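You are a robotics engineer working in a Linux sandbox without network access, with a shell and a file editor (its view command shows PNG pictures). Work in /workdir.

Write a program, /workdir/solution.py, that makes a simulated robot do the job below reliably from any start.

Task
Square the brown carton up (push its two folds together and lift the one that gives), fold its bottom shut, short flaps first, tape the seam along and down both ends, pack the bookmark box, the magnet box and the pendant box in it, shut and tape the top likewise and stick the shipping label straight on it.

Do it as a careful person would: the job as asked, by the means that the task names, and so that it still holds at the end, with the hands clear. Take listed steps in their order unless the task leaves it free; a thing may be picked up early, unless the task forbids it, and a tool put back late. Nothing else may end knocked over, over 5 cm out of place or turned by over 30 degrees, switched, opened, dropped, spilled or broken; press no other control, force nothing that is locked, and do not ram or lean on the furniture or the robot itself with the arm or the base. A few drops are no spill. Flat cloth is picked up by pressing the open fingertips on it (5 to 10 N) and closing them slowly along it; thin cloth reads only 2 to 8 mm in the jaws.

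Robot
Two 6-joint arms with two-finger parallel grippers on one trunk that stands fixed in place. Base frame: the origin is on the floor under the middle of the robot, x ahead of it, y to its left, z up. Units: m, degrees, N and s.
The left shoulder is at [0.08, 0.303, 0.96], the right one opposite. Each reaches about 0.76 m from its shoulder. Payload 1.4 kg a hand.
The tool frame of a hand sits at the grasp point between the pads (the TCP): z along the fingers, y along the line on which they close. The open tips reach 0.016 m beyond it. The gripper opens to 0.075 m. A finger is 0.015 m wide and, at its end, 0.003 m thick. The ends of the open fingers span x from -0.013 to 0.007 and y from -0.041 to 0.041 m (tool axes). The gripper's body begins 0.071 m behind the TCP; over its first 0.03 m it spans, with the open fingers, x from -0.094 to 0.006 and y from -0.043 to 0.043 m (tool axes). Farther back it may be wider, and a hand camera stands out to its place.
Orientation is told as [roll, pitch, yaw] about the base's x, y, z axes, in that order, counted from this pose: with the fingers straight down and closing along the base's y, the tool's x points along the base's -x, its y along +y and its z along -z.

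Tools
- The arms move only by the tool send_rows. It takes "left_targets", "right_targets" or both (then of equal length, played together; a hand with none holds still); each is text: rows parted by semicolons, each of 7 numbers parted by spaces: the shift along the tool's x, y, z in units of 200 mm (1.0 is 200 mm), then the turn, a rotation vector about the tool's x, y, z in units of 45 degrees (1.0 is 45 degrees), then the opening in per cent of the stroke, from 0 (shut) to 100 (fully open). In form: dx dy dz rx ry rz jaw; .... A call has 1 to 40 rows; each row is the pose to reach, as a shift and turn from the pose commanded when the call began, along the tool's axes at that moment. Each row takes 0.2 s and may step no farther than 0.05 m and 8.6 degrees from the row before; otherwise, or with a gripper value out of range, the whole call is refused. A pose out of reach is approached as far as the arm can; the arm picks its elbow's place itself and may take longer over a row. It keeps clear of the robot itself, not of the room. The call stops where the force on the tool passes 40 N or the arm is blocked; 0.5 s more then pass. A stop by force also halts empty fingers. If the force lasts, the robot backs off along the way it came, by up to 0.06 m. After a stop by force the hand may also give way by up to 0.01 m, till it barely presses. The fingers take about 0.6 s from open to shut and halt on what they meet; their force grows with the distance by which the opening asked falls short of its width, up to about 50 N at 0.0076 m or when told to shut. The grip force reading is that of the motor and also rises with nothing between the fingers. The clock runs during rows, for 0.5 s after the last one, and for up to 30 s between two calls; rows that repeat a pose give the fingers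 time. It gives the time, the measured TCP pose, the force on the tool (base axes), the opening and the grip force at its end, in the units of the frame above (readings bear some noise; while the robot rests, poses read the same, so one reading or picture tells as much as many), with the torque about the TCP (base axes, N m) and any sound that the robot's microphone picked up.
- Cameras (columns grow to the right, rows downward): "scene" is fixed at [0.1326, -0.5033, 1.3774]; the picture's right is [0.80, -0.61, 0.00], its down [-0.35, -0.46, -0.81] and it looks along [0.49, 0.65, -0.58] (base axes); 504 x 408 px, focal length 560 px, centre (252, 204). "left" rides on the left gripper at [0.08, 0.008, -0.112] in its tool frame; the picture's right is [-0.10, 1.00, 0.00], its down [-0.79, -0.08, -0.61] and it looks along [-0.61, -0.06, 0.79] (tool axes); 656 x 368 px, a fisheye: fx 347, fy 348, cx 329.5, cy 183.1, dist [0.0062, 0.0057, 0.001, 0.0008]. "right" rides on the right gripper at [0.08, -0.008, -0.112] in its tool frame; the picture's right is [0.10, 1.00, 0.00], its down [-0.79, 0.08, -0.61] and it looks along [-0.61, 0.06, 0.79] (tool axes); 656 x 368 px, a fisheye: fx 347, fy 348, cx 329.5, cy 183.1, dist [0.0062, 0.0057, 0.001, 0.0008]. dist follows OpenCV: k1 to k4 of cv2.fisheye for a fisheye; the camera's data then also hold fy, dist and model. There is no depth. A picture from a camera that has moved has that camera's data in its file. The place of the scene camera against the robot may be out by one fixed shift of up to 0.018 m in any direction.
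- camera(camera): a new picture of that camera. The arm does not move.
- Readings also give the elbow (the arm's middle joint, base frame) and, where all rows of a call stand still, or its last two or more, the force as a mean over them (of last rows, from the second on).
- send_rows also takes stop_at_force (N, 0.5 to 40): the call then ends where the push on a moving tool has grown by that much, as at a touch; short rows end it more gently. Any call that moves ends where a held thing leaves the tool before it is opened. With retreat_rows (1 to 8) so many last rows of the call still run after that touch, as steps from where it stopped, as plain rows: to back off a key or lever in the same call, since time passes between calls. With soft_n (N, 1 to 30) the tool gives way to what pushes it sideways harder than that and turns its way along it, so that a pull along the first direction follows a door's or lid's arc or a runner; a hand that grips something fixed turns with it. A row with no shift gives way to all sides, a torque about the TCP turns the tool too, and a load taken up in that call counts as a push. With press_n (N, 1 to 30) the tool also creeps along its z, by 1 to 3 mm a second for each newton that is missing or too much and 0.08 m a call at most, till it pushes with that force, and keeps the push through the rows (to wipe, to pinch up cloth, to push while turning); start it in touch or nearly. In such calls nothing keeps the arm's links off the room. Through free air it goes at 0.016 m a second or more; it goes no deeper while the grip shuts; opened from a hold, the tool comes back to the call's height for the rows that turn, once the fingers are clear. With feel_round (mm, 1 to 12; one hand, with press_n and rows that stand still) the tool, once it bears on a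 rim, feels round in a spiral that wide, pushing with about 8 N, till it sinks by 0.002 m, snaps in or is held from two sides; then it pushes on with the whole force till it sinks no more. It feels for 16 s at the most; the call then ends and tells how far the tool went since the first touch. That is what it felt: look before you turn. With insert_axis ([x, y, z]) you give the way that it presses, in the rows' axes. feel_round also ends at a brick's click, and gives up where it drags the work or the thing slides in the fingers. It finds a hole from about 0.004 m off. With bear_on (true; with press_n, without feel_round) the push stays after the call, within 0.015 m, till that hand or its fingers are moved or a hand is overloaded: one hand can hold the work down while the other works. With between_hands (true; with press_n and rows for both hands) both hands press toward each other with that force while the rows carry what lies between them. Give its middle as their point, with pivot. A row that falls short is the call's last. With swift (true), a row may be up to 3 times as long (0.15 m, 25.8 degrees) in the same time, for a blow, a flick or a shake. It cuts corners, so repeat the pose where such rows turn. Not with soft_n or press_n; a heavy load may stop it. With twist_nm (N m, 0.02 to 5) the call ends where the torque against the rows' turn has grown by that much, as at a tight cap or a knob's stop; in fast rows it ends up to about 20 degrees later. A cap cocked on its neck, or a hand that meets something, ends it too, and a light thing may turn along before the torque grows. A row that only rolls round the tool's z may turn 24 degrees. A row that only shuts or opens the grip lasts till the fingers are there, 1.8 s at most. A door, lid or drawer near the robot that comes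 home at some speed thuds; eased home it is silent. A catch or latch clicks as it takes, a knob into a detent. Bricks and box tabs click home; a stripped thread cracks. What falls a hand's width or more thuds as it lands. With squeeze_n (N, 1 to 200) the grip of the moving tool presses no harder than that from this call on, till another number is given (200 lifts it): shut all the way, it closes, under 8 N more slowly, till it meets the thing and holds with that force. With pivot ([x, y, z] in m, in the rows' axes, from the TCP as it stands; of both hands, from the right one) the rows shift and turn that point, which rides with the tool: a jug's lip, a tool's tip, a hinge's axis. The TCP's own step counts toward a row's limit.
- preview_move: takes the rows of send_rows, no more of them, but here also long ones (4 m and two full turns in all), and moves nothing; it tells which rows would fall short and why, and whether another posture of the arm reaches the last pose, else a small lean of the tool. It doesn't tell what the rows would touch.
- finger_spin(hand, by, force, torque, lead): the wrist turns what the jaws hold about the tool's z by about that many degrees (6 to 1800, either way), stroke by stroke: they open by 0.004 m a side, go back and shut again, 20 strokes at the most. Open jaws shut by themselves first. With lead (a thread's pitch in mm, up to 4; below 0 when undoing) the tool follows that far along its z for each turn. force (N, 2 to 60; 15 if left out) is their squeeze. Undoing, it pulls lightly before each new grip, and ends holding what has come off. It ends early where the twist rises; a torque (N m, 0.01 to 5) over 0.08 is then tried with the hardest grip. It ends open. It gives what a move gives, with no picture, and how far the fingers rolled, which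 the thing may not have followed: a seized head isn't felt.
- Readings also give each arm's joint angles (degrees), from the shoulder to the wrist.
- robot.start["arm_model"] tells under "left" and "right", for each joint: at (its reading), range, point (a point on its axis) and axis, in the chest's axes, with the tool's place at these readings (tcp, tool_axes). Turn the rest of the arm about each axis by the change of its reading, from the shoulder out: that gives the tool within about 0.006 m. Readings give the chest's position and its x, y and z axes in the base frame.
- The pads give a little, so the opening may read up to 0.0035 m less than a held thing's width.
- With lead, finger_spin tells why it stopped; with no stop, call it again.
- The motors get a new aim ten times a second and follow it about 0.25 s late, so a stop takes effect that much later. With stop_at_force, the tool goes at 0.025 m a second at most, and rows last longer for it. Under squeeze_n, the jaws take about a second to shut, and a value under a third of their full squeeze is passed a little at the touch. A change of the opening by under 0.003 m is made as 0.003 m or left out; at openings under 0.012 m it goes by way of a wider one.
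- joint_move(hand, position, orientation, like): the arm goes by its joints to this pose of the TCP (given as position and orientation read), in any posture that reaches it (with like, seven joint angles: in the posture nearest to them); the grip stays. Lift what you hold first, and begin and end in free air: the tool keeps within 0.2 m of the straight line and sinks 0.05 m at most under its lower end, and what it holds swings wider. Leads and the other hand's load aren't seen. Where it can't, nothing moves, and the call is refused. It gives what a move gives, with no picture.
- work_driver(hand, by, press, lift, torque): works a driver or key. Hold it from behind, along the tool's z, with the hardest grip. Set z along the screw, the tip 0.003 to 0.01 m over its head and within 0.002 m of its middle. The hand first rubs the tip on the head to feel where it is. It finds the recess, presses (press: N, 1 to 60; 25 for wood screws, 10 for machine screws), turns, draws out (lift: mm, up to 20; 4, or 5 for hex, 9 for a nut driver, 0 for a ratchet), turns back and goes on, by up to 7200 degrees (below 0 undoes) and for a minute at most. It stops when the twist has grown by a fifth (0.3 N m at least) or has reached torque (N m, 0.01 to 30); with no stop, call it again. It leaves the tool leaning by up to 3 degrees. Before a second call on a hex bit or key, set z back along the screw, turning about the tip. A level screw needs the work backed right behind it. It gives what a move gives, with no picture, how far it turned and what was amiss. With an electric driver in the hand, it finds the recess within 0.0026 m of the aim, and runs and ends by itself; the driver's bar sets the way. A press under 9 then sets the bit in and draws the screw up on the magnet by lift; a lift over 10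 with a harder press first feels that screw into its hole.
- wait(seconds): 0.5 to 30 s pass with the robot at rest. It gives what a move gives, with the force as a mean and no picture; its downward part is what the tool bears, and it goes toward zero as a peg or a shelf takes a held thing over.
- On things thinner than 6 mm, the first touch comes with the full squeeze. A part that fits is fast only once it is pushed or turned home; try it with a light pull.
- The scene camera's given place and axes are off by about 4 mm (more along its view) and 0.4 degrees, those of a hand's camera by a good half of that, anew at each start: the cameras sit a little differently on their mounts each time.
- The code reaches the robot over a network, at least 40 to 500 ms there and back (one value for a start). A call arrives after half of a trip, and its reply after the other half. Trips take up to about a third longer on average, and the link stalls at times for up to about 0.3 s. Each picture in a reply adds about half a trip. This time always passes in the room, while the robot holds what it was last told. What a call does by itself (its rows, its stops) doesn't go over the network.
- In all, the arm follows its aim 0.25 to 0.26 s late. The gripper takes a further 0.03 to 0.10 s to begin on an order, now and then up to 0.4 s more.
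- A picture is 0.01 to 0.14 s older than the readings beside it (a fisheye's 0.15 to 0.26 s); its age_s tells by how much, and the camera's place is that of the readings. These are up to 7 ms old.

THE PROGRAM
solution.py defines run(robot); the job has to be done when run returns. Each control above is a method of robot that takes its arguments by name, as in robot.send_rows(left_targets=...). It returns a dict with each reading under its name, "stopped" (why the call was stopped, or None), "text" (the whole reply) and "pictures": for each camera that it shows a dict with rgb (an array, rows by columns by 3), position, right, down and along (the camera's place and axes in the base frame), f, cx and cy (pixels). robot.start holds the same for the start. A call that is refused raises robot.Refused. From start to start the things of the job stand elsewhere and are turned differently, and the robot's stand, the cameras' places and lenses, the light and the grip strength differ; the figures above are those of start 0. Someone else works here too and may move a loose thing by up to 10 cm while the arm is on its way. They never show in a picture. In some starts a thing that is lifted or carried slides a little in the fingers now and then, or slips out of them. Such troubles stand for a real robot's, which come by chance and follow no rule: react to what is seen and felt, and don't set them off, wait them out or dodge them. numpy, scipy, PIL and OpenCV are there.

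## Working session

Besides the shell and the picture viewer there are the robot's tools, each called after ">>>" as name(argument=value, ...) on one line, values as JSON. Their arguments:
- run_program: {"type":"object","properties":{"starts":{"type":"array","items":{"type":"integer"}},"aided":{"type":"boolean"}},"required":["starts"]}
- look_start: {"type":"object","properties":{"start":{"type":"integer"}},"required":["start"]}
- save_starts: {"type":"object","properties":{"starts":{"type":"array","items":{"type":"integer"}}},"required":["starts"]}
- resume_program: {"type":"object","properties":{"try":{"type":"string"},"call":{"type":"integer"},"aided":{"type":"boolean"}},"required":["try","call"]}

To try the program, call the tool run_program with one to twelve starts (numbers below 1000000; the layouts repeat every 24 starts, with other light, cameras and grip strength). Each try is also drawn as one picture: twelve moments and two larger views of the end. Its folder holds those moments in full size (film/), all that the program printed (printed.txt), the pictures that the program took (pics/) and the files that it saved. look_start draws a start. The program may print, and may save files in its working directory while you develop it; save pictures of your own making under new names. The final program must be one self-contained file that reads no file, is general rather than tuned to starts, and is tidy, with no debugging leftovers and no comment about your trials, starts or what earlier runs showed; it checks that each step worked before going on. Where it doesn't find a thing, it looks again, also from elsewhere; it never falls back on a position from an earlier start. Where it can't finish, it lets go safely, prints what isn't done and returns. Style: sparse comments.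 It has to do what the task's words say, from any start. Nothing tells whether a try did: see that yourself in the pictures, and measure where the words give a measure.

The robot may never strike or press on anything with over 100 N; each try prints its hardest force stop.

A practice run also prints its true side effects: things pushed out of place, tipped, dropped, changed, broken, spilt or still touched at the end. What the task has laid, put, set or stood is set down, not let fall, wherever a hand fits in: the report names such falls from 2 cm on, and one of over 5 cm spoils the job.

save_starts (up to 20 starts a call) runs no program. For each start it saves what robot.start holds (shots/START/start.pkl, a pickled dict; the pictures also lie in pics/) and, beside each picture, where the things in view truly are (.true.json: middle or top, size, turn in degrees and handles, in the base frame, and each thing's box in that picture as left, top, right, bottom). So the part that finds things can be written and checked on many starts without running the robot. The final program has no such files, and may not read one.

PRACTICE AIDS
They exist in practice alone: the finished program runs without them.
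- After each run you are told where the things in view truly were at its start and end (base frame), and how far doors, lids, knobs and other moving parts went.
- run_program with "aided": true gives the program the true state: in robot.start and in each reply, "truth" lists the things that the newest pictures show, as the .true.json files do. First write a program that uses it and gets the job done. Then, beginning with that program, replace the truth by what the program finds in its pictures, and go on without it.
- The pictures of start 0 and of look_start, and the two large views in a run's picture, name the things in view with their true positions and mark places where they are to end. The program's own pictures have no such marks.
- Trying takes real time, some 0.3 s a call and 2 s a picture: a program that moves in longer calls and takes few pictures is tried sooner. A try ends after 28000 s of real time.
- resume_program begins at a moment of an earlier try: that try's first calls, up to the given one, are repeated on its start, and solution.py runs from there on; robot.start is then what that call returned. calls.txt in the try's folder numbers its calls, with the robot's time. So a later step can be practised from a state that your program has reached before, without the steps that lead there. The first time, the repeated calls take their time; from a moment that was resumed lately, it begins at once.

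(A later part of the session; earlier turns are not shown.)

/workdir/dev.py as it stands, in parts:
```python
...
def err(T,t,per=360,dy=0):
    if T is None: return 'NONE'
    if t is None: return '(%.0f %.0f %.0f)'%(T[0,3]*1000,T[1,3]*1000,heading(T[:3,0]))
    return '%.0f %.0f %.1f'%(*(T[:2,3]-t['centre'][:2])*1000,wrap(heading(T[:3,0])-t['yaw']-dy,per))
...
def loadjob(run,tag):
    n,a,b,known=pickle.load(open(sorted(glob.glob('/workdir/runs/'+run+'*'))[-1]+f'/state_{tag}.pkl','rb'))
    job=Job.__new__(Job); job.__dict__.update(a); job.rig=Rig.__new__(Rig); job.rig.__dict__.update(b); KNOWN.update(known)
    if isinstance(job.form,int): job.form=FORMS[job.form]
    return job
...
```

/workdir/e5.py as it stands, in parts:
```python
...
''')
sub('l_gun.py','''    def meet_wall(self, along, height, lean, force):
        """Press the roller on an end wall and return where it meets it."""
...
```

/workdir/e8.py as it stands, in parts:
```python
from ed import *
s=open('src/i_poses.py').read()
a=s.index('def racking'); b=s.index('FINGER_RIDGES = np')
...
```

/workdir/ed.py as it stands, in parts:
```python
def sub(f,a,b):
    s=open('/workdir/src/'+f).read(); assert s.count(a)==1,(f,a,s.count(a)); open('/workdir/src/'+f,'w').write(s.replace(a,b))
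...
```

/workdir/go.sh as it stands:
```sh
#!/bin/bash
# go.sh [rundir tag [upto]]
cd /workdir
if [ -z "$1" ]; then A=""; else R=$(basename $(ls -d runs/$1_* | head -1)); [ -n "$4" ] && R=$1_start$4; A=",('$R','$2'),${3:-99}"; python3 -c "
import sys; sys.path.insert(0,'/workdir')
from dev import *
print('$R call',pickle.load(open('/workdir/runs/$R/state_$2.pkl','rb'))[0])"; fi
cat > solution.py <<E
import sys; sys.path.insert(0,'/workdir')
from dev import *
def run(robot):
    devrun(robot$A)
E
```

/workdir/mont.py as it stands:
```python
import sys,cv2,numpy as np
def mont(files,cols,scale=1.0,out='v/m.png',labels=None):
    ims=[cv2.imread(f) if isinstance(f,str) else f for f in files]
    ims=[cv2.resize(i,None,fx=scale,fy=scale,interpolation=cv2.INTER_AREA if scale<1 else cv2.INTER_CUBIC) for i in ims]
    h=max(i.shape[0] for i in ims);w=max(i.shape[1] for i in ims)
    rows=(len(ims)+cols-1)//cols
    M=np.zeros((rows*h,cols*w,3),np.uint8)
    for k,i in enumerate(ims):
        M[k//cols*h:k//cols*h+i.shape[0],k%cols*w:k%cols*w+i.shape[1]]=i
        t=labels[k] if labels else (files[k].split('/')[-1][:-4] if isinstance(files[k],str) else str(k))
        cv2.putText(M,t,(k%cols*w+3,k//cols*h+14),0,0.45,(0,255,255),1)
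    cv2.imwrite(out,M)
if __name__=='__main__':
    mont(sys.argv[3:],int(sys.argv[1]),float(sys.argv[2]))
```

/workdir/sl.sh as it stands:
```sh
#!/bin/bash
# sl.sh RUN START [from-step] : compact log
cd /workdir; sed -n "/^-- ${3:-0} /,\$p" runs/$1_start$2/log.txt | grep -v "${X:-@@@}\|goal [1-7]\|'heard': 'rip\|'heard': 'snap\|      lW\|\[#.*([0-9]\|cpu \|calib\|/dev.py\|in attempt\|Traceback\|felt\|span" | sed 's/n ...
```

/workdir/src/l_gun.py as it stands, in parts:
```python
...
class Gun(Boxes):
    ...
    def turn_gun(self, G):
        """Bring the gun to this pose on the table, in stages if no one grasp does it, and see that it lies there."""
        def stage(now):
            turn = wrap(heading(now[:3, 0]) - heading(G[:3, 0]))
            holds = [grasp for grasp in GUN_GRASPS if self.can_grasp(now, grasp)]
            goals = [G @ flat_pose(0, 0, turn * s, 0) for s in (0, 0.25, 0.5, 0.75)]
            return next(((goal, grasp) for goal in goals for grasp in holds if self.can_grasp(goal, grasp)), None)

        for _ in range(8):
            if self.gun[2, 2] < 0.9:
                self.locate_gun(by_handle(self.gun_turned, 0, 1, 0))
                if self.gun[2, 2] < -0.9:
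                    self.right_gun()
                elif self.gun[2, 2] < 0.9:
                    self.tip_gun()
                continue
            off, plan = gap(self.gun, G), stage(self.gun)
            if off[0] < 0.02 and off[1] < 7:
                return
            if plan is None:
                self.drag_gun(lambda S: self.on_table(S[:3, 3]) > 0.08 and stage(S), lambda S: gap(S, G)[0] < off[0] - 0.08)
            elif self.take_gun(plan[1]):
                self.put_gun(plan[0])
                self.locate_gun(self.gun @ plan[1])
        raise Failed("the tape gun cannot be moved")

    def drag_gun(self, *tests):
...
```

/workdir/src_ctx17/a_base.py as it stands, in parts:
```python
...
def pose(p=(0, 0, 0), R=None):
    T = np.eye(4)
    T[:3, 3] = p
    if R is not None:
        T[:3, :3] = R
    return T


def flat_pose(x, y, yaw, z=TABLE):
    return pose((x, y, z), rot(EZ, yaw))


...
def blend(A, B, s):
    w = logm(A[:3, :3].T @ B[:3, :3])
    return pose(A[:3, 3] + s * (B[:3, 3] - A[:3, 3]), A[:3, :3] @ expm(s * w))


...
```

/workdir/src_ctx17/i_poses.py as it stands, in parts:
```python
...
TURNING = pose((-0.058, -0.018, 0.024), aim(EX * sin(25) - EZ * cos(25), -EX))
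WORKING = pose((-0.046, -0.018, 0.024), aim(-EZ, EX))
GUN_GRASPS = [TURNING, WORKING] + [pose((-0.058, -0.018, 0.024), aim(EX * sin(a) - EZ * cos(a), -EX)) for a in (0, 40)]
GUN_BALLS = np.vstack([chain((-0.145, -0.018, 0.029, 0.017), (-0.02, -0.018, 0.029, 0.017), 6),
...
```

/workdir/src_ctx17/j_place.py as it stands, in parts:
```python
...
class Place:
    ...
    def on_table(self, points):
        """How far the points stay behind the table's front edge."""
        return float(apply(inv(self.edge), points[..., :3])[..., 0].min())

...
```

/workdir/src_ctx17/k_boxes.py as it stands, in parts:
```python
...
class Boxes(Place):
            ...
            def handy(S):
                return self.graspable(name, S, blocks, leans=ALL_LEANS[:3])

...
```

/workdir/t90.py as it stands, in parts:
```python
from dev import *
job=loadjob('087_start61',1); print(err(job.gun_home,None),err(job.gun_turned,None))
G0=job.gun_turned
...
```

```bash
cd /workdir && python3 - <<'E'
from ed import *
sub('i_poses.py','''[pose((-0.058, -0.018, 0.024), aim(EX * sin(a) - EZ * cos(a), -EX)) for a in (0, 40)]''',
'''[pose(TURNING[:3, 3], aim(EX * sin(a) - EZ * cos(a), side * EX))
                                   for side, a in ((-1, 0), (-1, 40), (1, 20), (1, -15))]''')
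sub('l_gun.py','''        for _ in range(8):
            if self.gun[2, 2] < 0.9:''','''        def handy(S, share=1.0, turns=(0,)):
            return self.on_table(S[:3, 3]) > 0.08 and stage(S) and all(stage(blend(self.gun, S, share) @ flat_pose(0, 0, a, 0)) for a in turns)

        for _ in range(10):
            if self.gun[2, 2] < 0.9:''')
sub('l_gun.py','''                self.drag_gun(lambda S: self.on_table(S[:3, 3]) > 0.08 and stage(S), lambda S: gap(S, G)[0] < off[0] - 0.08)''',
'''                self.drag_gun(lambda S: handy(S, 0.65, (-12, 12)), lambda S: gap(S, G)[0] < off[0] - 0.08, handy)''')
E
cat > t91.py <<'E'
from dev import *
job=loadjob('087_start61',1)
class Stop(Exception): pass
def fake(*a): raise Stop
old=job.drag_plan
def dp(*a):
    r=old(*a); print('  plan',None if r is None else (r[0],err(r[2],None)),end=''); return r
job.drag_plan=dp; job.locate_gun=fake
for x,y,yaw in ((0.576,-0.518,75),(0.63,-0.51,62),(0.5,-0.6,100),(0.6,-0.45,150),(0.66,-0.5,-130),(0.4,-0.5,-140)):
    job.gun=flat_pose(x,y,yaw); print(x,y,yaw,end=':'); t=time.time()
    try: job.turn_gun(job.gun_turned)
    except (Stop,Failed) as e: print(' ',repr(e),'%.0fs'%(time.time()-t))
E
python3 t91.py
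```

```text
0.576 -0.518 75:  plan ('right', '(457 -552 45)')  Stop() 1s
0.63 -0.51 62:  plan ('right', '(513 -460 32)')  Stop() 2s
0.5 -0.6 100:  plan ('right', '(361 -642 70)')  Stop() 1s
0.6 -0.45 150:  plan ('right', '(476 -419 135)')  Stop() 1s
0.66 -0.5 -130:  plan None  plan ('right', '(580 -520 -130)')  Stop() 2s
0.4 -0.5 -140:  plan ('right', '(400 -540 -140)')  Stop() 0s
```

```bash
cd /workdir && python3 - <<'E'
from ed import *
sub('l_gun.py','''            return self.on_table(S[:3, 3]) > 0.08 and stage(S) and all(stage(blend(self.gun, S, share) @ flat_pose(0, 0, a, 0)) for a in turns)''',
'''            return (self.on_table(S[:3, 3]) > 0.08 and S[1, 3] > min(self.gun[1, 3], G[1, 3]) - 0.01 and stage(S)
                    and all(stage(blend(self.gun, S, share) @ flat_pose(0, 0, a, 0)) for a in turns))''')
E
python3 t91.py; ./go.sh
```

```text
0.576 -0.518 75:  plan ('right', '(457 -552 45)')  Stop() 1s
0.63 -0.51 62:  plan ('right', '(513 -460 32)')  Stop() 1s
0.5 -0.6 100:  plan None  plan None  plan ('right', '(490 -542 85)')  Stop() 1s
0.6 -0.45 150:  plan ('right', '(476 -419 135)')  Stop() 1s
0.66 -0.5 -130:  plan None  plan ('right', '(580 -520 -130)')  Stop() 2s
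0.4 -0.5 -140:  plan ('right', '(400 -540 -140)')  Stop() 0s
```

>>> run_program(starts=[66,57,54,62,64,65,71,63], aided=true)

```text
start 66: the program ran to its end; ended at 1398 s after 664 calls; force stops 0; side effects: none; picture: runs/094_start66/film.png
truly, at the start (base frame, m): brown carton middle [0.446, -0.099, 0.742], turned -74.0 degrees; bookmark box middle [0.443, 0.173, 0.751], turned 104.0 degrees; brown carton inside top [0.404, -0.111, 0.818], turned -74.0 degrees; magnet box middle [0.319, 0.195, 0.755], turned -89.0 degrees; pendant box middle [0.604, 0.066, 0.757], turned -29.0 degrees; shipping label middle [0.591, 0.194, 0.815], turned -93.0 degrees; brown carton left bottom flap middle [0.355, -0.089, 0.748], turned to 0.0 degrees (shut 90.0, open 0.0); brown carton front bottom flap middle [0.361, -0.124, 0.742], turned to 0.0 degrees (shut 90.0, open 0.0); brown carton left wall middle [0.437, -0.065, 0.748], turned to 2.0 degrees (shut 90.0, open 0.0); brown carton back bottom flap middle [0.403, -0.267, 0.751], turned to 0.0 degrees (shut 90.0, open 0.0); brown carton right bottom flap middle [0.417, -0.3, 0.744], turned to -0.0 degrees (shut 90.0, open 0.0); brown carton back wall middle [0.488, -0.243, 0.751], turned to 178.0 degrees (shut 90.0, open 0.0); brown carton left top flap middle [0.518, -0.041, 0.748], turned to 0.0 degrees (shut 90.0, open 0.0); brown carton front top flap middle [0.532, -0.074, 0.742], turned to 0.0 degrees (shut 90.0, open 0.0); brown carton right wall middle [0.498, -0.277, 0.744], turned to 2.0 degrees (shut 90.0, open 0.0); brown carton back top flap middle [0.574, -0.218, 0.751], turned to 0.0 degrees (shut 90.0, open 0.0)
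truly, at the end (base frame, m): brown carton middle [0.502, -0.134, 0.792], turned -91.0 degrees; shipping label middle [0.398, -0.137, 0.845], turned 179.0 degrees; brown carton right top flap middle [0.423, -0.207, 0.839], turned to 90.0 degrees (shut 90.0, open 0.0); brown carton back top flap middle [0.386, -0.133, 0.843], turned to 90.3 degrees (shut 90.0, open 0.0); brown carton right wall middle [0.422, -0.245, 0.792], turned to 89.0 degrees (shut 90.0, open 0.0); brown carton front top flap middle [0.464, -0.133, 0.843], turned to 90.1 degrees (shut 90.0, open 0.0); brown carton back wall middle [0.348, -0.132, 0.792], turned to 91.0 degrees (shut 90.0, open 0.0); brown carton left top flap middle [0.427, -0.059, 0.839], turned to 90.0 degrees (shut 90.0, open 0.0); brown carton left wall middle [0.428, -0.021, 0.792], turned to 89.0 degrees (shut 90.0, open 0.0); red tape gun middle [0.483, -0.489, 0.769], turned 19.0 degrees; label feeder middle [0.617, 0.192, 0.777], turned -93.0 degrees
truly, parts that move: brown carton left bottom flap turns from 90 (shut) to 0 (open) degrees: 0 at the start, 0 to 144.6 on the way, 89.7 at the end; brown carton front bottom flap turns from 90 (shut) to 0 (open) degrees: 0 at the start, 0 to 90.3 on the way, 90 at the end; brown carton left wall turns from 90 (shut) to 0 (open) degrees: 2 at the start, 2 to 135 on the way, 89 at the end; brown carton back bottom flap turns from 90 (shut) to 0 (open) degrees: 0 at the start, 0 to 90 on the way, 90 at the end; brown carton right bottom flap turns from 90 (shut) to 0 (open) degrees: -0 at the start, -0 to 144.8 on the way, 89.7 at the end; brown carton back wall turns from 90 (shut) to 0 (open) degrees: 178 at the start, 45 to 178 on the way, 91 at the end; brown carton left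 top flap turns from 90 (shut) to 0 (open) degrees: 0 at the start, 0 to 141.9 on the way, 90 at the end; brown carton front top flap turns from 90 (shut) to 0 (open) degrees: 0 at the start, 0 to 90.1 on the way, 90.1 at the end

start 57: the program ran to its end; ended at 1148 s after 643 calls; force stops 0; side effects: none; picture: runs/094_start57/film.png
truly, at the start (base frame, m): bookmark box middle [0.528, 0.163, 0.751], turned 90.0 degrees; brown carton inside top [0.487, -0.165, 0.818], turned -94.0 degrees; magnet box middle [0.43, 0.071, 0.755], turned -69.0 degrees; pendant box middle [0.714, -0.157, 0.757], turned -85.0 degrees; shipping label middle [0.685, 0.11, 0.815], turned -90.0 degrees; brown carton back bottom flap middle [0.433, -0.312, 0.751], turned to 0.0 degrees (shut 90.0, open 0.0); brown carton front bottom flap middle [0.443, -0.162, 0.742], turned to 0.0 degrees (shut 90.0, open 0.0); brown carton left bottom flap middle [0.449, -0.127, 0.748], turned to 0.0 degrees (shut 90.0, open 0.0); brown carton right bottom flap middle [0.435, -0.347, 0.744], turned to -0.0 degrees (shut 90.0, open 0.0); brown carton back wall middle [0.522, -0.317, 0.751], turned to 178.0 degrees (shut 90.0, open 0.0); brown carton left wall middle [0.534, -0.133, 0.748], turned to 2.0 degrees (shut 90.0, open 0.0); brown carton right wall middle [0.519, -0.353, 0.744], turned to 2.0 degrees (shut 90.0, open 0.0); brown carton back top flap middle [0.61, -0.323, 0.751], turned to 0.0 degrees (shut 90.0, open 0.0); brown carton front top flap middle [0.62, -0.174, 0.742], turned to 0.0 degrees (shut 90.0, open 0.0); brown carton left top flap middle [0.619, -0.138, 0.748], turned to 0.0 degrees (shut 90.0, open 0.0)
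truly, at the end (base frame, m): brown carton middle [0.544, -0.118, 0.792], turned -88.0 degrees; shipping label middle [0.444, -0.134, 0.845], turned -175.0 degrees; brown carton right top flap middle [0.469, -0.196, 0.839], turned to 90.0 degrees (shut 90.0, open 0.0); brown carton back top flap middle [0.429, -0.125, 0.843], turned to 90.3 degrees (shut 90.0, open 0.0); brown carton right wall middle [0.471, -0.234, 0.792], turned to 88.5 degrees (shut 90.0, open 0.0); brown carton front top flap middle [0.506, -0.119, 0.843], turned to 90.2 degrees (shut 90.0, open 0.0); brown carton back wall middle [0.391, -0.126, 0.792], turned to 91.5 degrees (shut 90.0, open 0.0); brown carton left top flap middle [0.466, -0.049, 0.839], turned to 90.0 degrees (shut 90.0, open 0.0); brown carton left wall middle [0.464, -0.011, 0.792], turned to 88.5 degrees (shut 90.0, open 0.0); red tape gun middle [0.584, -0.515, 0.769], turned 3.0 degrees
truly, parts that move: brown carton back bottom flap turns from 90 (shut) to 0 (open) degrees: 0 at the start, -1.5 to 90.3 on the way, 90 at the end; brown carton front bottom flap turns from 90 (shut) to 0 (open) degrees: 0 at the start, -1.4 to 90.3 on the way, 90.3 at the end; brown carton left bottom flap turns from 90 (shut) to 0 (open) degrees: 0 at the start, 0 to 136.1 on the way, 89.7 at the end; brown carton right bottom flap turns from 90 (shut) to 0 (open) degrees: -0 at the start, -0 to 146.3 on the way, 89.7 at the end; brown carton back wall turns from 90 (shut) to 0 (open) degrees: 178 at the start, 45 to 178 on the way, 91.5 at the end; brown carton left wall turns from 90 (shut) to 0 (open) degrees: 2 at the start, 2 to 135 on the way, 88.5 at the end; brown carton right wall turns from 90 (shut) to 0 (open) degrees: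 2 at the start, 2 to 135 on the way, 88.5 at the end; brown carton back top flap turns from 90 (shut) to 0 (open) degrees: 0 at the start, -0.3 to 90.3 on the way, 90.3 at the end

start 54: the program ran to its end; ended at 1175 s after 670 calls; force stops 2, the hardest at 47 N; side effects: none; picture: runs/094_start54/film.png
truly, at the start (base frame, m): brown carton middle [0.463, -0.002, 0.742], turned -78.0 degrees; bookmark box middle [0.568, 0.233, 0.751], turned -91.0 degrees; brown carton inside top [0.419, -0.012, 0.818], turned -78.0 degrees; magnet box middle [0.447, 0.265, 0.755], turned 39.0 degrees; pendant box middle [0.676, -0.068, 0.757], turned 87.0 degrees; shipping label middle [0.728, 0.212, 0.815], turned -67.0 degrees; brown carton back bottom flap middle [0.408, -0.168, 0.751], turned to 0.0 degrees (shut 90.0, open 0.0); brown carton front bottom flap middle [0.376, -0.021, 0.742], turned to 0.0 degrees (shut 90.0, open 0.0); brown carton left bottom flap middle [0.372, 0.014, 0.748], turned to 0.0 degrees (shut 90.0, open 0.0); brown carton right bottom flap middle [0.419, -0.201, 0.744], turned to -0.0 degrees (shut 90.0, open 0.0); brown carton back wall middle [0.494, -0.149, 0.751], turned to 178.0 degrees (shut 90.0, open 0.0); brown carton left wall middle [0.455, 0.032, 0.748], turned to 2.0 degrees (shut 90.0, open 0.0); brown carton right wall middle [0.502, -0.183, 0.744], turned to 2.0 degrees (shut 90.0, open 0.0); brown carton back top flap middle [0.581, -0.13, 0.751], turned to 0.0 degrees (shut 90.0, open 0.0); brown carton front top flap middle [0.549, 0.017, 0.742], turned to 0.0 degrees (shut 90.0, open 0.0); brown carton left top flap middle [0.538, 0.05, 0.748], turned to 0.0 degrees (shut 90.0, open 0.0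)
truly, at the end (base frame, m): brown carton middle [0.537, -0.119, 0.792], turned -92.0 degrees; shipping label middle [0.429, -0.123, 0.845], turned 178.0 degrees; brown carton right top flap middle [0.458, -0.19, 0.839], turned to 89.9 degrees (shut 90.0, open 0.0); brown carton back top flap middle [0.422, -0.115, 0.843], turned to 90.2 degrees (shut 90.0, open 0.0); brown carton right wall middle [0.456, -0.228, 0.792], turned to 89.8 degrees (shut 90.0, open 0.0); brown carton front top flap middle [0.499, -0.118, 0.843], turned to 89.7 degrees (shut 90.0, open 0.0); brown carton back wall middle [0.384, -0.113, 0.792], turned to 90.2 degrees (shut 90.0, open 0.0); red tape gun middle [0.579, -0.463, 0.769], turned 4.0 degrees
truly, parts that move: brown carton back bottom flap turns from 90 (shut) to 0 (open) degrees: 0 at the start, 0 to 90.3 on the way, 90 at the end; brown carton front bottom flap turns from 90 (shut) to 0 (open) degrees: 0 at the start, 0 to 90.3 on the way, 90 at the end; brown carton left bottom flap turns from 90 (shut) to 0 (open) degrees: 0 at the start, 0 to 143.8 on the way, 89.7 at the end; brown carton right bottom flap turns from 90 (shut) to 0 (open) degrees: -0 at the start, -0 to 145.3 on the way, 89.7 at the end; brown carton back wall turns from 90 (shut) to 0 (open) degrees: 178 at the start, 45 to 178 on the way, 90.2 at the end; brown carton left wall turns from 90 (shut) to 0 (open) degrees: 2 at the start, 2 to 135 on the way, 89.8 at the end; brown carton right wall turns from 90 (shut) to 0 (open) degrees: 2 at the start, 2 to 135 on the way, 89.8 at the end; brown carton back top flap turns from 90 (shut) to 0 (open) degrees: 0 at the start, -0.4 to 90.3 on the way, 90.2 at the end

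start 62: the program ran to its end; ended at 1158 s after 626 calls; force stops 0; side effects: none; picture: runs/094_start62/film.png
truly, at the start (base frame, m): brown carton middle [0.395, -0.093, 0.742], turned -96.0 degrees; bookmark box middle [0.389, 0.255, 0.751], turned -167.0 degrees; brown carton inside top [0.35, -0.088, 0.818], turned -96.0 degrees; magnet box middle [0.371, 0.095, 0.755], turned -91.0 degrees; pendant box middle [0.568, -0.226, 0.757], turned 36.0 degrees; shipping label middle [0.558, 0.091, 0.815], turned -113.0 degrees; brown carton back bottom flap middle [0.291, -0.233, 0.751], turned to 0.0 degrees (shut 90.0, open 0.0); brown carton front bottom flap middle [0.306, -0.084, 0.742], turned to 0.0 degrees (shut 90.0, open 0.0); brown carton back wall middle [0.379, -0.242, 0.751], turned to 178.0 degrees (shut 90.0, open 0.0); brown carton left bottom flap middle [0.314, -0.049, 0.748], turned to 0.0 degrees (shut 90.0, open 0.0); brown carton right bottom flap middle [0.291, -0.268, 0.744], turned to -0.0 degrees (shut 90.0, open 0.0); brown carton left wall middle [0.398, -0.058, 0.748], turned to 2.0 degrees (shut 90.0, open 0.0); brown carton right wall middle [0.375, -0.277, 0.744], turned to 2.0 degrees (shut 90.0, open 0.0); brown carton back top flap middle [0.468, -0.251, 0.751], turned to 0.0 degrees (shut 90.0, open 0.0); brown carton front top flap middle [0.483, -0.102, 0.742], turned to 0.0 degrees (shut 90.0, open 0.0); brown carton left top flap middle [0.483, -0.067, 0.748], turned to 0.0 degrees (shut 90.0, open 0.0)
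truly, at the end (base frame, m): brown carton middle [0.507, -0.122, 0.792], turned -91.0 degrees; shipping label middle [0.402, -0.123, 0.845], turned -180.0 degrees; brown carton right top flap middle [0.427, -0.198, 0.839], turned to 90.0 degrees (shut 90.0, open 0.0); brown carton back top flap middle [0.391, -0.126, 0.843], turned to 90.3 degrees (shut 90.0, open 0.0); brown carton right wall middle [0.428, -0.236, 0.792], turned to 87.7 degrees (shut 90.0, open 0.0); brown carton front top flap middle [0.468, -0.122, 0.843], turned to 90.2 degrees (shut 90.0, open 0.0); brown carton back wall middle [0.353, -0.126, 0.792], turned to 92.3 degrees (shut 90.0, open 0.0); brown carton left top flap middle [0.432, -0.05, 0.839], turned to 90.0 degrees (shut 90.0, open 0.0); brown carton left wall middle [0.431, -0.012, 0.792], turned to 87.7 degrees (shut 90.0, open 0.0); red tape gun middle [0.461, -0.478, 0.769], turned 11.0 degrees; label feeder middle [0.582, 0.08, 0.777], turned -113.0 degrees
truly, parts that move: brown carton back bottom flap turns from 90 (shut) to 0 (open) degrees: 0 at the start, 0 to 90.3 on the way, 90 at the end; brown carton front bottom flap turns from 90 (shut) to 0 (open) degrees: 0 at the start, 0 to 90.3 on the way, 90 at the end; brown carton back wall turns from 90 (shut) to 0 (open) degrees: 178 at the start, 45 to 178 on the way, 92.3 at the end; brown carton left bottom flap turns from 90 (shut) to 0 (open) degrees: 0 at the start, 0 to 141.7 on the way, 89.7 at the end; brown carton right bottom flap turns from 90 (shut) to 0 (open) degrees: -0 at the start, -0 to 143.7 on the way, 89.7 at the end; brown carton left wall turns from 90 (shut) to 0 (open) degrees: 2 at the start, 2 to 135 on the way, 87.7 at the end; brown carton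 right wall turns from 90 (shut) to 0 (open) degrees: 2 at the start, 2 to 135 on the way, 87.7 at the end; brown carton back top flap turns from 90 (shut) to 0 (open) degrees: 0 at the start, 0 to 90.3 on the way, 90.3 at the end

start 64: the program ran to its end; ended at 1274 s after 615 calls; force stops 0; side effects: none; picture: runs/094_start64/film.png
truly, at the start (base frame, m): bookmark box middle [0.525, 0.204, 0.751], turned 79.0 degrees; brown carton inside top [0.465, -0.039, 0.818], turned -111.0 degrees; magnet box middle [0.408, 0.182, 0.755], turned 73.0 degrees; pendant box middle [0.696, -0.126, 0.757], turned -119.0 degrees; shipping label middle [0.657, 0.132, 0.815], turned -103.0 degrees; brown carton back bottom flap middle [0.369, -0.162, 0.751], turned to 0.0 degrees (shut 90.0, open 0.0); brown carton right bottom flap middle [0.36, -0.196, 0.744], turned to -0.0 degrees (shut 90.0, open 0.0); brown carton back wall middle [0.451, -0.195, 0.751], turned to 178.0 degrees (shut 90.0, open 0.0); brown carton right wall middle [0.439, -0.227, 0.744], turned to 2.0 degrees (shut 90.0, open 0.0); brown carton front bottom flap middle [0.423, -0.023, 0.742], turned to 0.0 degrees (shut 90.0, open 0.0); brown carton back top flap middle [0.534, -0.227, 0.751], turned to 0.0 degrees (shut 90.0, open 0.0); brown carton right top flap middle [0.518, -0.258, 0.744], turned to -0.0 degrees (shut 90.0, open 0.0); brown carton left bottom flap middle [0.44, 0.009, 0.748], turned to 0.0 degrees (shut 90.0, open 0.0); brown carton left wall middle [0.519, -0.022, 0.748], turned to 2.0 degrees (shut 90.0, open 0.0); brown carton front top flap middle [0.589, -0.087, 0.742], turned to 0.0 degrees (shut 90.0, open 0.0); brown carton left top flap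 middle [0.598, -0.053, 0.748], turned to 0.0 degrees (shut 90.0, open 0.0)
truly, at the end (base frame, m): brown carton middle [0.509, -0.137, 0.792], turned -92.0 degrees; shipping label middle [0.404, -0.146, 0.845], turned -180.0 degrees; brown carton right top flap middle [0.428, -0.212, 0.839], turned to 90.0 degrees (shut 90.0, open 0.0); brown carton back top flap middle [0.394, -0.14, 0.843], turned to 90.3 degrees (shut 90.0, open 0.0); brown carton right wall middle [0.429, -0.25, 0.792], turned to 87.5 degrees (shut 90.0, open 0.0); brown carton front top flap middle [0.471, -0.136, 0.843], turned to 90.2 degrees (shut 90.0, open 0.0); brown carton back wall middle [0.355, -0.139, 0.792], turned to 92.5 degrees (shut 90.0, open 0.0); brown carton left top flap middle [0.436, -0.065, 0.839], turned to 90.0 degrees (shut 90.0, open 0.0); brown carton left wall middle [0.436, -0.026, 0.792], turned to 87.5 degrees (shut 90.0, open 0.0); red tape gun middle [0.599, -0.428, 0.769], turned 1.0 degrees; label feeder middle [0.682, 0.126, 0.777], turned -103.0 degrees
truly, parts that move: brown carton back bottom flap turns from 90 (shut) to 0 (open) degrees: 0 at the start, 0 to 90.3 on the way, 90 at the end; brown carton right bottom flap turns from 90 (shut) to 0 (open) degrees: -0 at the start, -0 to 143.4 on the way, 89.7 at the end; brown carton back wall turns from 90 (shut) to 0 (open) degrees: 178 at the start, 45 to 178 on the way, 92.5 at the end; brown carton right wall turns from 90 (shut) to 0 (open) degrees: 2 at the start, 2 to 135 on the way, 87.5 at the end; brown carton front bottom flap turns from 90 (shut) to 0 (open) degrees: 0 at the start, 0 to 90.3 on the way, 90 at the end; brown carton back top flap turns from 90 (shut) to 0 (open) degrees: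 0 at the start, 0 to 90.3 on the way, 90.3 at the end; brown carton right top flap turns from 90 (shut) to 0 (open) degrees: -0 at the start, -0 to 142.9 on the way, 90 at the end; brown carton left bottom flap turns from 90 (shut) to 0 (open) degrees: 0 at the start, 0 to 143.3 on the way, 89.7 at the end

start 65: the program ran to its end; ended at 1323 s after 665 calls; force stops 1, the hardest at 40 N; side effects: none; picture: runs/094_start65/film.png
truly, at the start (base frame, m): bookmark box middle [0.521, 0.255, 0.751], turned 140.0 degrees; brown carton inside top [0.466, -0.11, 0.818], turned -125.0 degrees; magnet box middle [0.355, 0.126, 0.755], turned 80.0 degrees; pendant box middle [0.461, 0.125, 0.757], turned 95.0 degrees; shipping label middle [0.611, 0.096, 0.815], turned -97.0 degrees; brown carton back bottom flap middle [0.344, -0.207, 0.751], turned to 0.0 degrees (shut 90.0, open 0.0); brown carton right bottom flap middle [0.327, -0.238, 0.744], turned to -0.0 degrees (shut 90.0, open 0.0); brown carton back wall middle [0.416, -0.259, 0.751], turned to 178.0 degrees (shut 90.0, open 0.0); brown carton front bottom flap middle [0.43, -0.085, 0.742], turned to 0.0 degrees (shut 90.0, open 0.0); brown carton right wall middle [0.396, -0.288, 0.744], turned to 2.0 degrees (shut 90.0, open 0.0); brown carton left bottom flap middle [0.453, -0.059, 0.748], turned to 0.0 degrees (shut 90.0, open 0.0); brown carton left wall middle [0.523, -0.107, 0.748], turned to 2.0 degrees (shut 90.0, open 0.0); brown carton back top flap middle [0.489, -0.31, 0.751], turned to 0.0 degrees (shut 90.0, open 0.0); brown carton right top flap middle [0.465, -0.336, 0.744], turned to -0.0 degrees (shut 90.0, open 0.0); brown carton front top flap middle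 [0.575, -0.187, 0.742], turned to 0.0 degrees (shut 90.0, open 0.0); brown carton left top flap middle [0.592, -0.156, 0.748], turned to 0.0 degrees (shut 90.0, open 0.0)
truly, at the end (base frame, m): brown carton middle [0.516, -0.129, 0.792], turned -91.0 degrees; shipping label middle [0.414, -0.13, 0.845], turned -179.0 degrees; brown carton right top flap middle [0.437, -0.204, 0.839], turned to 90.0 degrees (shut 90.0, open 0.0); brown carton back top flap middle [0.401, -0.132, 0.843], turned to 90.3 degrees (shut 90.0, open 0.0); brown carton right wall middle [0.437, -0.242, 0.792], turned to 88.3 degrees (shut 90.0, open 0.0); brown carton front top flap middle [0.478, -0.129, 0.843], turned to 90.2 degrees (shut 90.0, open 0.0); brown carton back wall middle [0.363, -0.131, 0.792], turned to 91.7 degrees (shut 90.0, open 0.0); brown carton left top flap middle [0.442, -0.056, 0.839], turned to 90.0 degrees (shut 90.0, open 0.0); brown carton left wall middle [0.441, -0.018, 0.792], turned to 88.3 degrees (shut 90.0, open 0.0); red tape gun middle [0.552, -0.475, 0.769], turned 6.0 degrees; label feeder middle [0.637, 0.092, 0.777], turned -97.0 degrees
truly, parts that move: brown carton back bottom flap turns from 90 (shut) to 0 (open) degrees: 0 at the start, 0 to 90.3 on the way, 90 at the end; brown carton right bottom flap turns from 90 (shut) to 0 (open) degrees: -0 at the start, -0 to 141.3 on the way, 89.7 at the end; brown carton back wall turns from 90 (shut) to 0 (open) degrees: 178 at the start, 45 to 178 on the way, 91.7 at the end; brown carton front bottom flap turns from 90 (shut) to 0 (open) degrees: 0 at the start, 0 to 90.3 on the way, 90 at the end; brown carton right wall turns from 90 (shut) to 0 (open) degrees: 2 at the start, 2 to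 135 on the way, 88.3 at the end; brown carton left bottom flap turns from 90 (shut) to 0 (open) degrees: 0 at the start, 0 to 140.3 on the way, 89.7 at the end; brown carton left wall turns from 90 (shut) to 0 (open) degrees: 2 at the start, 2 to 135 on the way, 88.3 at the end; brown carton back top flap turns from 90 (shut) to 0 (open) degrees: 0 at the start, -0.2 to 90.3 on the way, 90.3 at the end

start 71: the program ran to its end; ended at 744 s after 383 calls; force stops 0; side effects: none; picture: runs/094_start71/film.png
truly, at the start (base frame, m): brown carton middle [0.471, -0.139, 0.742], turned -85.0 degrees; bookmark box middle [0.508, 0.138, 0.751], turned 102.0 degrees; brown carton inside top [0.426, -0.142, 0.818], turned -85.0 degrees; magnet box middle [0.399, 0.131, 0.755], turned -82.0 degrees; pendant box middle [0.64, -0.086, 0.757], turned 145.0 degrees; shipping label middle [0.681, 0.124, 0.815], turned -113.0 degrees; brown carton left bottom flap middle [0.383, -0.111, 0.748], turned to 0.0 degrees (shut 90.0, open 0.0); brown carton front bottom flap middle [0.382, -0.146, 0.742], turned to 0.0 degrees (shut 90.0, open 0.0); brown carton left wall middle [0.468, -0.104, 0.748], turned to 2.0 degrees (shut 90.0, open 0.0); brown carton back bottom flap middle [0.395, -0.296, 0.751], turned to 0.0 degrees (shut 90.0, open 0.0); brown carton right bottom flap middle [0.402, -0.33, 0.744], turned to -0.0 degrees (shut 90.0, open 0.0); brown carton back wall middle [0.484, -0.288, 0.751], turned to 178.0 degrees (shut 90.0, open 0.0); brown carton left top flap middle [0.553, -0.096, 0.748], turned to 0.0 degrees (shut 90.0, open 0.0); brown carton right wall middle [0.487, -0.323, 0.744], turned to 2.0 degrees (shut 90.0, open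 0.0); brown carton front top flap middle [0.559, -0.131, 0.742], turned to 0.0 degrees (shut 90.0, open 0.0); brown carton back top flap middle [0.572, -0.28, 0.751], turned to 0.0 degrees (shut 90.0, open 0.0)
truly, at the end (base frame, m): brown carton middle [0.469, -0.129, 0.895], turned -86.0 degrees; bookmark box middle [0.448, 0.101, 0.751], turned 167.0 degrees; magnet box middle [0.373, 0.248, 0.755], turned 45.0 degrees; pendant box middle [0.64, -0.086, 0.757], turned 145.0 degrees; shipping label middle [0.681, 0.124, 0.815], turned -113.0 degrees; brown carton left wall middle [0.462, -0.021, 0.818], turned to 87.6 degrees (shut 90.0, open 0.0); brown carton left top flap middle [0.377, -0.026, 0.818], turned to -0.0 degrees (shut 90.0, open 0.0); brown carton left bottom flap middle [0.511, -0.056, 0.82], turned to 90.0 degrees (shut 90.0, open 0.0); brown carton front bottom flap middle [0.519, -0.126, 0.857], turned to 90.3 degrees (shut 90.0, open 0.0); brown carton back bottom flap middle [0.52, -0.132, 0.78], turned to 90.2 degrees (shut 90.0, open 0.0); brown carton back wall middle [0.469, -0.135, 0.742], turned to 92.4 degrees (shut 90.0, open 0.0); label feeder middle [0.705, 0.114, 0.777], turned -113.0 degrees; brown carton front top flap middle [0.38, -0.135, 0.894], turned to 1.3 degrees (shut 90.0, open 0.0); brown carton back top flap middle [0.381, -0.141, 0.743], turned to 1.3 degrees (shut 90.0, open 0.0); brown carton right wall middle [0.476, -0.244, 0.819], turned to 87.6 degrees (shut 90.0, open 0.0); brown carton right top flap middle [0.391, -0.249, 0.819], turned to 0.0 degrees (shut 90.0, open 0.0)
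truly, parts that move: brown carton left bottom flap turns from 90 (shut) to 0 (open) degrees: 0 at the start, 0 to 140.8 on the way, 90 at the end; brown carton front bottom flap turns from 90 (shut) to 0 (open) degrees: 0 at the start, 0 to 90.3 on the way, 90.3 at the end; brown carton left wall turns from 90 (shut) to 0 (open) degrees: 2 at the start, 2 to 135 on the way, 87.6 at the end; brown carton back bottom flap turns from 90 (shut) to 0 (open) degrees: 0 at the start, 0 to 90.3 on the way, 90.2 at the end; brown carton right bottom flap turns from 90 (shut) to 0 (open) degrees: -0 at the start, -0 to 140.7 on the way, 90 at the end; brown carton back wall turns from 90 (shut) to 0 (open) degrees: 178 at the start, 45 to 178 on the way, 92.4 at the end; brown carton left top flap turns from 90 (shut) to 0 (open) degrees: 0 at the start, 0 to 0 on the way, -0 at the end; brown carton right wall turns from 90 (shut) to 0 (open) degrees: 2 at the start, 2 to 135 on the way, 87.6 at the end

start 63: the program ran to its end; ended at 1102 s after 615 calls; force stops 0; side effects: none; picture: runs/094_start63/film.png
truly, at the start (base frame, m): brown carton middle [0.369, -0.098, 0.742], turned -69.0 degrees; bookmark box middle [0.422, 0.183, 0.751], turned -93.0 degrees; brown carton inside top [0.327, -0.113, 0.818], turned -69.0 degrees; magnet box middle [0.28, 0.183, 0.755], turned 173.0 degrees; pendant box middle [0.547, 0.006, 0.757], turned 54.0 degrees; shipping label middle [0.525, 0.185, 0.815], turned -85.0 degrees; brown carton left bottom flap middle [0.277, -0.095, 0.748], turned to 0.0 degrees (shut 90.0, open 0.0); brown carton front bottom flap middle [0.286, -0.129, 0.742], turned to 0.0 degrees (shut 90.0, open 0.0); brown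 carton left wall middle [0.357, -0.065, 0.748], turned to 2.0 degrees (shut 90.0, open 0.0); brown carton back bottom flap middle [0.339, -0.269, 0.751], turned to 0.0 degrees (shut 90.0, open 0.0); brown carton back wall middle [0.422, -0.238, 0.751], turned to 178.0 degrees (shut 90.0, open 0.0); brown carton left top flap middle [0.436, -0.035, 0.748], turned to 0.0 degrees (shut 90.0, open 0.0); brown carton front top flap middle [0.452, -0.066, 0.742], turned to 0.0 degrees (shut 90.0, open 0.0); label feeder middle [0.551, 0.188, 0.777], turned -85.0 degrees; brown carton right bottom flap middle [0.355, -0.301, 0.744], turned to -0.0 degrees (shut 90.0, open 0.0); brown carton right wall middle [0.435, -0.271, 0.744], turned to 2.0 degrees (shut 90.0, open 0.0)
truly, at the end (base frame, m): brown carton middle [0.502, -0.138, 0.792], turned -94.0 degrees; shipping label middle [0.396, -0.139, 0.845], turned 176.0 degrees; brown carton right top flap middle [0.419, -0.21, 0.839], turned to 90.0 degrees (shut 90.0, open 0.0); brown carton back top flap middle [0.386, -0.137, 0.843], turned to 90.3 degrees (shut 90.0, open 0.0); brown carton right wall middle [0.418, -0.248, 0.792], turned to 87.5 degrees (shut 90.0, open 0.0); brown carton front top flap middle [0.464, -0.136, 0.843], turned to 90.1 degrees (shut 90.0, open 0.0); brown carton back wall middle [0.348, -0.135, 0.792], turned to 92.5 degrees (shut 90.0, open 0.0); brown carton left top flap middle [0.431, -0.063, 0.839], turned to 90.0 degrees (shut 90.0, open 0.0); label feeder middle [0.55, 0.188, 0.777], turned -85.0 degrees; red tape gun middle [0.443, -0.435, 0.769], turned -7.0 degrees; brown carton left wall middle [0.432, -0.025, 0.792], turned to 87.5 degrees (shut 90.0, open 0.0)
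truly, parts that move: brown carton left bottom flap turns from 90 (shut) to 0 (open) degrees: 0 at the start, 0 to 143.3 on the way, 89.7 at the end; brown carton front bottom flap turns from 90 (shut) to 0 (open) degrees: 0 at the start, 0 to 90.3 on the way, 90.2 at the end; brown carton left wall turns from 90 (shut) to 0 (open) degrees: 2 at the start, 2 to 135 on the way, 87.5 at the end; brown carton back bottom flap turns from 90 (shut) to 0 (open) degrees: 0 at the start, 0 to 90.3 on the way, 90 at the end; brown carton back wall turns from 90 (shut) to 0 (open) degrees: 178 at the start, 45 to 178 on the way, 92.5 at the end; brown carton left top flap turns from 90 (shut) to 0 (open) degrees: 0 at the start, 0 to 144.8 on the way, 90 at the end; brown carton front top flap turns from 90 (shut) to 0 (open) degrees: 0 at the start, 0 to 90.2 on the way, 90.1 at the end; brown carton right bottom flap turns from 90 (shut) to 0 (open) degrees: -0 at the start, -0 to 141.5 on the way, 89.8 at the end
```

```bash
cd /workdir && cat > sum.sh <<'E'
#!/bin/bash
# sum.sh RUN : notable events per start
for d in /workdir/runs/$1_*; do echo "## $(basename $d) $(grep '^==' $d/log.txt | awk '{printf "%s ",$6-p; p=$6}')"; awk '/^-- /{s=$2} /SLIPPED|Failed|Error|passed its|blocked|seems moved|holder|taped False|tipping|righting|thud|out of reach/{print "  "s": "$0}' $d/log.txt | sed 's/  */ /g' | cut -c1-${W:-130} | head -${T:-8}; done
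E
chmod +x sum.sh; ./sum.sh 094; X="fit\|tape " W=170 T=60 ./sl.sh 094 71 6 | head -60
```

```text
## 094_start54 64 37 53 21 49 60 41 41 57 33 111 55 16 30 2 
 8: SLIPPED magnet [ 0.365 -0.28 1.031]
 10: !#466 {'stopped in row 22 (right hand)': 'the force on the tool passed its limit at 47 N (the readings are from after the sto
 10: !#470 {'stopped in row 4 (right hand)': 'the force on the tool passed its limit at 45 N (the readings are from after the stop
 10: holder left [-0.011 -0.002]
## 094_start57 49 42 65 33 49 59 41 65 32 32 55 73 16 30 2 
 2: seems moved (0.14925937087735222, 80.1057997365525)
 7: SLIPPED bookmark [ 0.59 -0.271 0.801]
## 094_start62 64 51 54 21 47 120 41 36 19 19 53 53 16 30 2 
 5: taped False kb=90 fb=90 lb=90 lW=88 rb=90
## 094_start63 64 80 51 39 52 57 41 23 32 19 55 53 16 31 2 
## 094_start64 64 69 53 21 52 53 41 33 43 30 55 53 16 30 2 
## 094_start65 61 43 104 39 51 56 41 44 32 35 57 53 16 31 2 
 2: !#137 {'stopped in row 8 (left hand)': 'the force on the tool passed its limit at 40 N (the readings are from after the stop);
## 094_start66 64 39 58 61 49 53 41 72 32 19 55 73 16 30 2 
 3: !#165 {'heard': 'thud'}
 7: SLIPPED bookmark [0.45 0.09 0.8 ]
 11: SLIPPED gun [ 0.471 -0.506 0.891]
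## 094_start71 64 26 60 21 47 56 24 
 2: seems moved (0.03377977561437377, 0.3696822516989639)
 7: dev.Failed: the bookmark box does not go in
-- 6 turning it over 02:02:28
 pitches [[25, 25, 25, 25, 25, 25, 25, 25], [25, 25, 25, 25, 25, 25, 25, 25]]
[#277 509s] squeezed | l p=[ 0.363 -0.015 0.867] e=[ 0. 9. -6.] F=[-0.8 6.3 1.5] o=0.0 | r p=[ 0.354 -0.26 0.866] e=[ 2. -7. -3.] F=[-0.2 -4.9 0.8] o=0.0
 carton true-in-frame [ -7. 24. 123.] yaw 0.8 z-axis [-0.44 0.02 -0.9 ] kb=90 fb=90 lb=90 lW=88 rb=90 gun -15 3 0.0
[#279 513s] top | l p=[ 0.443 -0.007 0.943] e=[ 0. 10. -7.] F=[-2. 5.4 -1. ] o=0.0 | r p=[ 0.445 -0.251 0.943] e=[ 3. -8. -4.] F=[-2.3 -4. -1.8] o=0.0
 merit 79.36
 merit 79.74
 merit 79.78
 carton true-in-frame [-2. 61. 78.] yaw 1.7 z-axis [ 0. -0. -1.] kb=90 fb=90 lb=90 lW=88 rb=90 gun -15 3 0.0
 carton true-in-frame [-1. 60. 78.] yaw 1.3 z-axis [ 0. -0. -1.] kb=90 fb=90 lb=90 lW=88 rb=90 gun -15 3 0.0
== 6 done at call 298, 543 s
-- 7 packing the bookmark box 02:03:13
 box magnet 1 0.51 [-3. 1.5 -4. ] 0.89 0.33
 box bookmark 1 0.82 [3. 1.5 0. ] 1.00 0.58
 box bookmark 1 0.47 [ 7.5 0. -2. ] 0.98 0.41
 !#335 {'stopped in row 8 (right hand)': "the force on the tool changed by as much as was asked; the commanded pose now lies on the row's line, as far along as the tool g
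[#336 634s] seat | r p=[ 0.428 -0.162 0.922] e=[0. 0. 0.] F=[-0.4 -0.7 3. ] o=45.3
 box bookmark 1 0.20 [12. -1.5 -1. ] 0.97 0.29
 !#355 {'stopped in row 8 (right hand)': "the force on the tool changed by as much as was asked; the commanded pose now lies on the row's line, as far along as the tool g
[#356 682s] seat | r p=[ 0.431 -0.163 0.921] e=[0. 0. 0.] F=[2.2 1.5 4.4] o=45.1
 box bookmark 1 0.48 [13.5 0. 0. ] 0.98 0.43
 !#375 {'stopped in row 8 (right hand)': "the force on the tool changed by as much as was asked; the commanded pose now lies on the row's line, as far along as the tool g
[#376 731s] seat | r p=[ 0.416 -0.164 0.917] e=[0. 0. 0.] F=[-2. -0.7 -0.4] o=44.6
 File "/workdir/src/m_job.py", line 529, in <lambda>
 File "/workdir/src/k_boxes.py", line 238, in pack
dev.Failed: the bookmark box does not go in
[#382 744s] END | l p=[0.367 0.279 1.034] e=[0. 0. 0.] F=[ 0.4 -0.3 0.6] o=0.0 | r p=[0.443 0.102 0.824] e=[-3. 1. -3.] F=[ 0.2 -0.4 -0.8] o=68.5
 carton true-in-frame [-2. 54. 78.] yaw 4.4 z-axis [ 0. -0. -1.] kb=90 fb=90 lb=90 lW=88 rb=90 gun -15 3 0.0
```

```bash
cd /workdir && cat > pics.py <<'E'
import glob,os,sys
R='/workdir/runs/'+sys.argv[1]; a,b=int(sys.argv[2]),int(sys.argv[3]); flt=sys.argv[6] if len(sys.argv)>6 else ''
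calls=[l.split() for l in open(R+'/calls.txt') if l[0].isdigit()]
cams=[int(c[0]) for c in calls if c[3]=='camera']
pics=sorted([os.path.basename(f) for f in glob.glob(R+'/pics/*.png') if not os.path.basename(f).startswith('000')],key=lambda f:int(f.split('_')[0]))
L=[(c,p) for c,p in zip(cams[len(cams)-len(pics):],pics) if a<=c<=b and flt in p]
print(' '.join(f'{c}={p[:-4]}' for c,p in L)); os.system(f'python3 /workdir/mont.py {sys.argv[4]} {sys.argv[5]} '+' '.join(R+'/pics/'+p for c,p in L))
E
awk '/^-- 6/,/^== 6/' runs/094_start71/log.txt | grep "fit\|tape \|merit" | sed 's/  */ /g' | paste -sd';' | cut -c1-1100; python3 pics.py 094_start71 283 298 3 0.72
```

```text
 fit right [ 2.8 -12. -5. 0. -2.2] 0.58; fit left [ 9.4 -8.2 -0.5 0. 0.2] 0.52; tape right 0/15 [0.307 0.317 0.316 0.324]; tape left 0/15 [0.345 0.338 0.329 0.328]; merit 79.36; fit right [-2.3 2.6 -3.8 0. -1.2] 0.76; fit left [11. 5.5 1.3 -0. -1.5] 0.65; tape right 0/15 [0.322 0.381 0.387 0.316]; tape left 0/15 [0.305 0.309 0.346 0.346]; merit 79.74; fit right [ -0.8 -11.2 -5. 0. -2.9] 0.68; fit left [ 9.4 -8.2 -0.4 0. 0.2] 0.54; tape right 0/0 ; tape left 0/15 [0.34 0.331 0.32 0.332]; merit 79.78; fit left [5.1 2.8 2.4 0. 0.2] 0.49; fit left [5.1 2.8 2.4 0. 0.2] 0.49; fit left [-1. 0.1 0.1 0. 0.5] 0.61; fit right [-9.7 -3.4 -4.3 0. -3.8] 0.69
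285=314_right 288=317_left 291=320_left 294=323_left 297=327_right 298=328_scene
```

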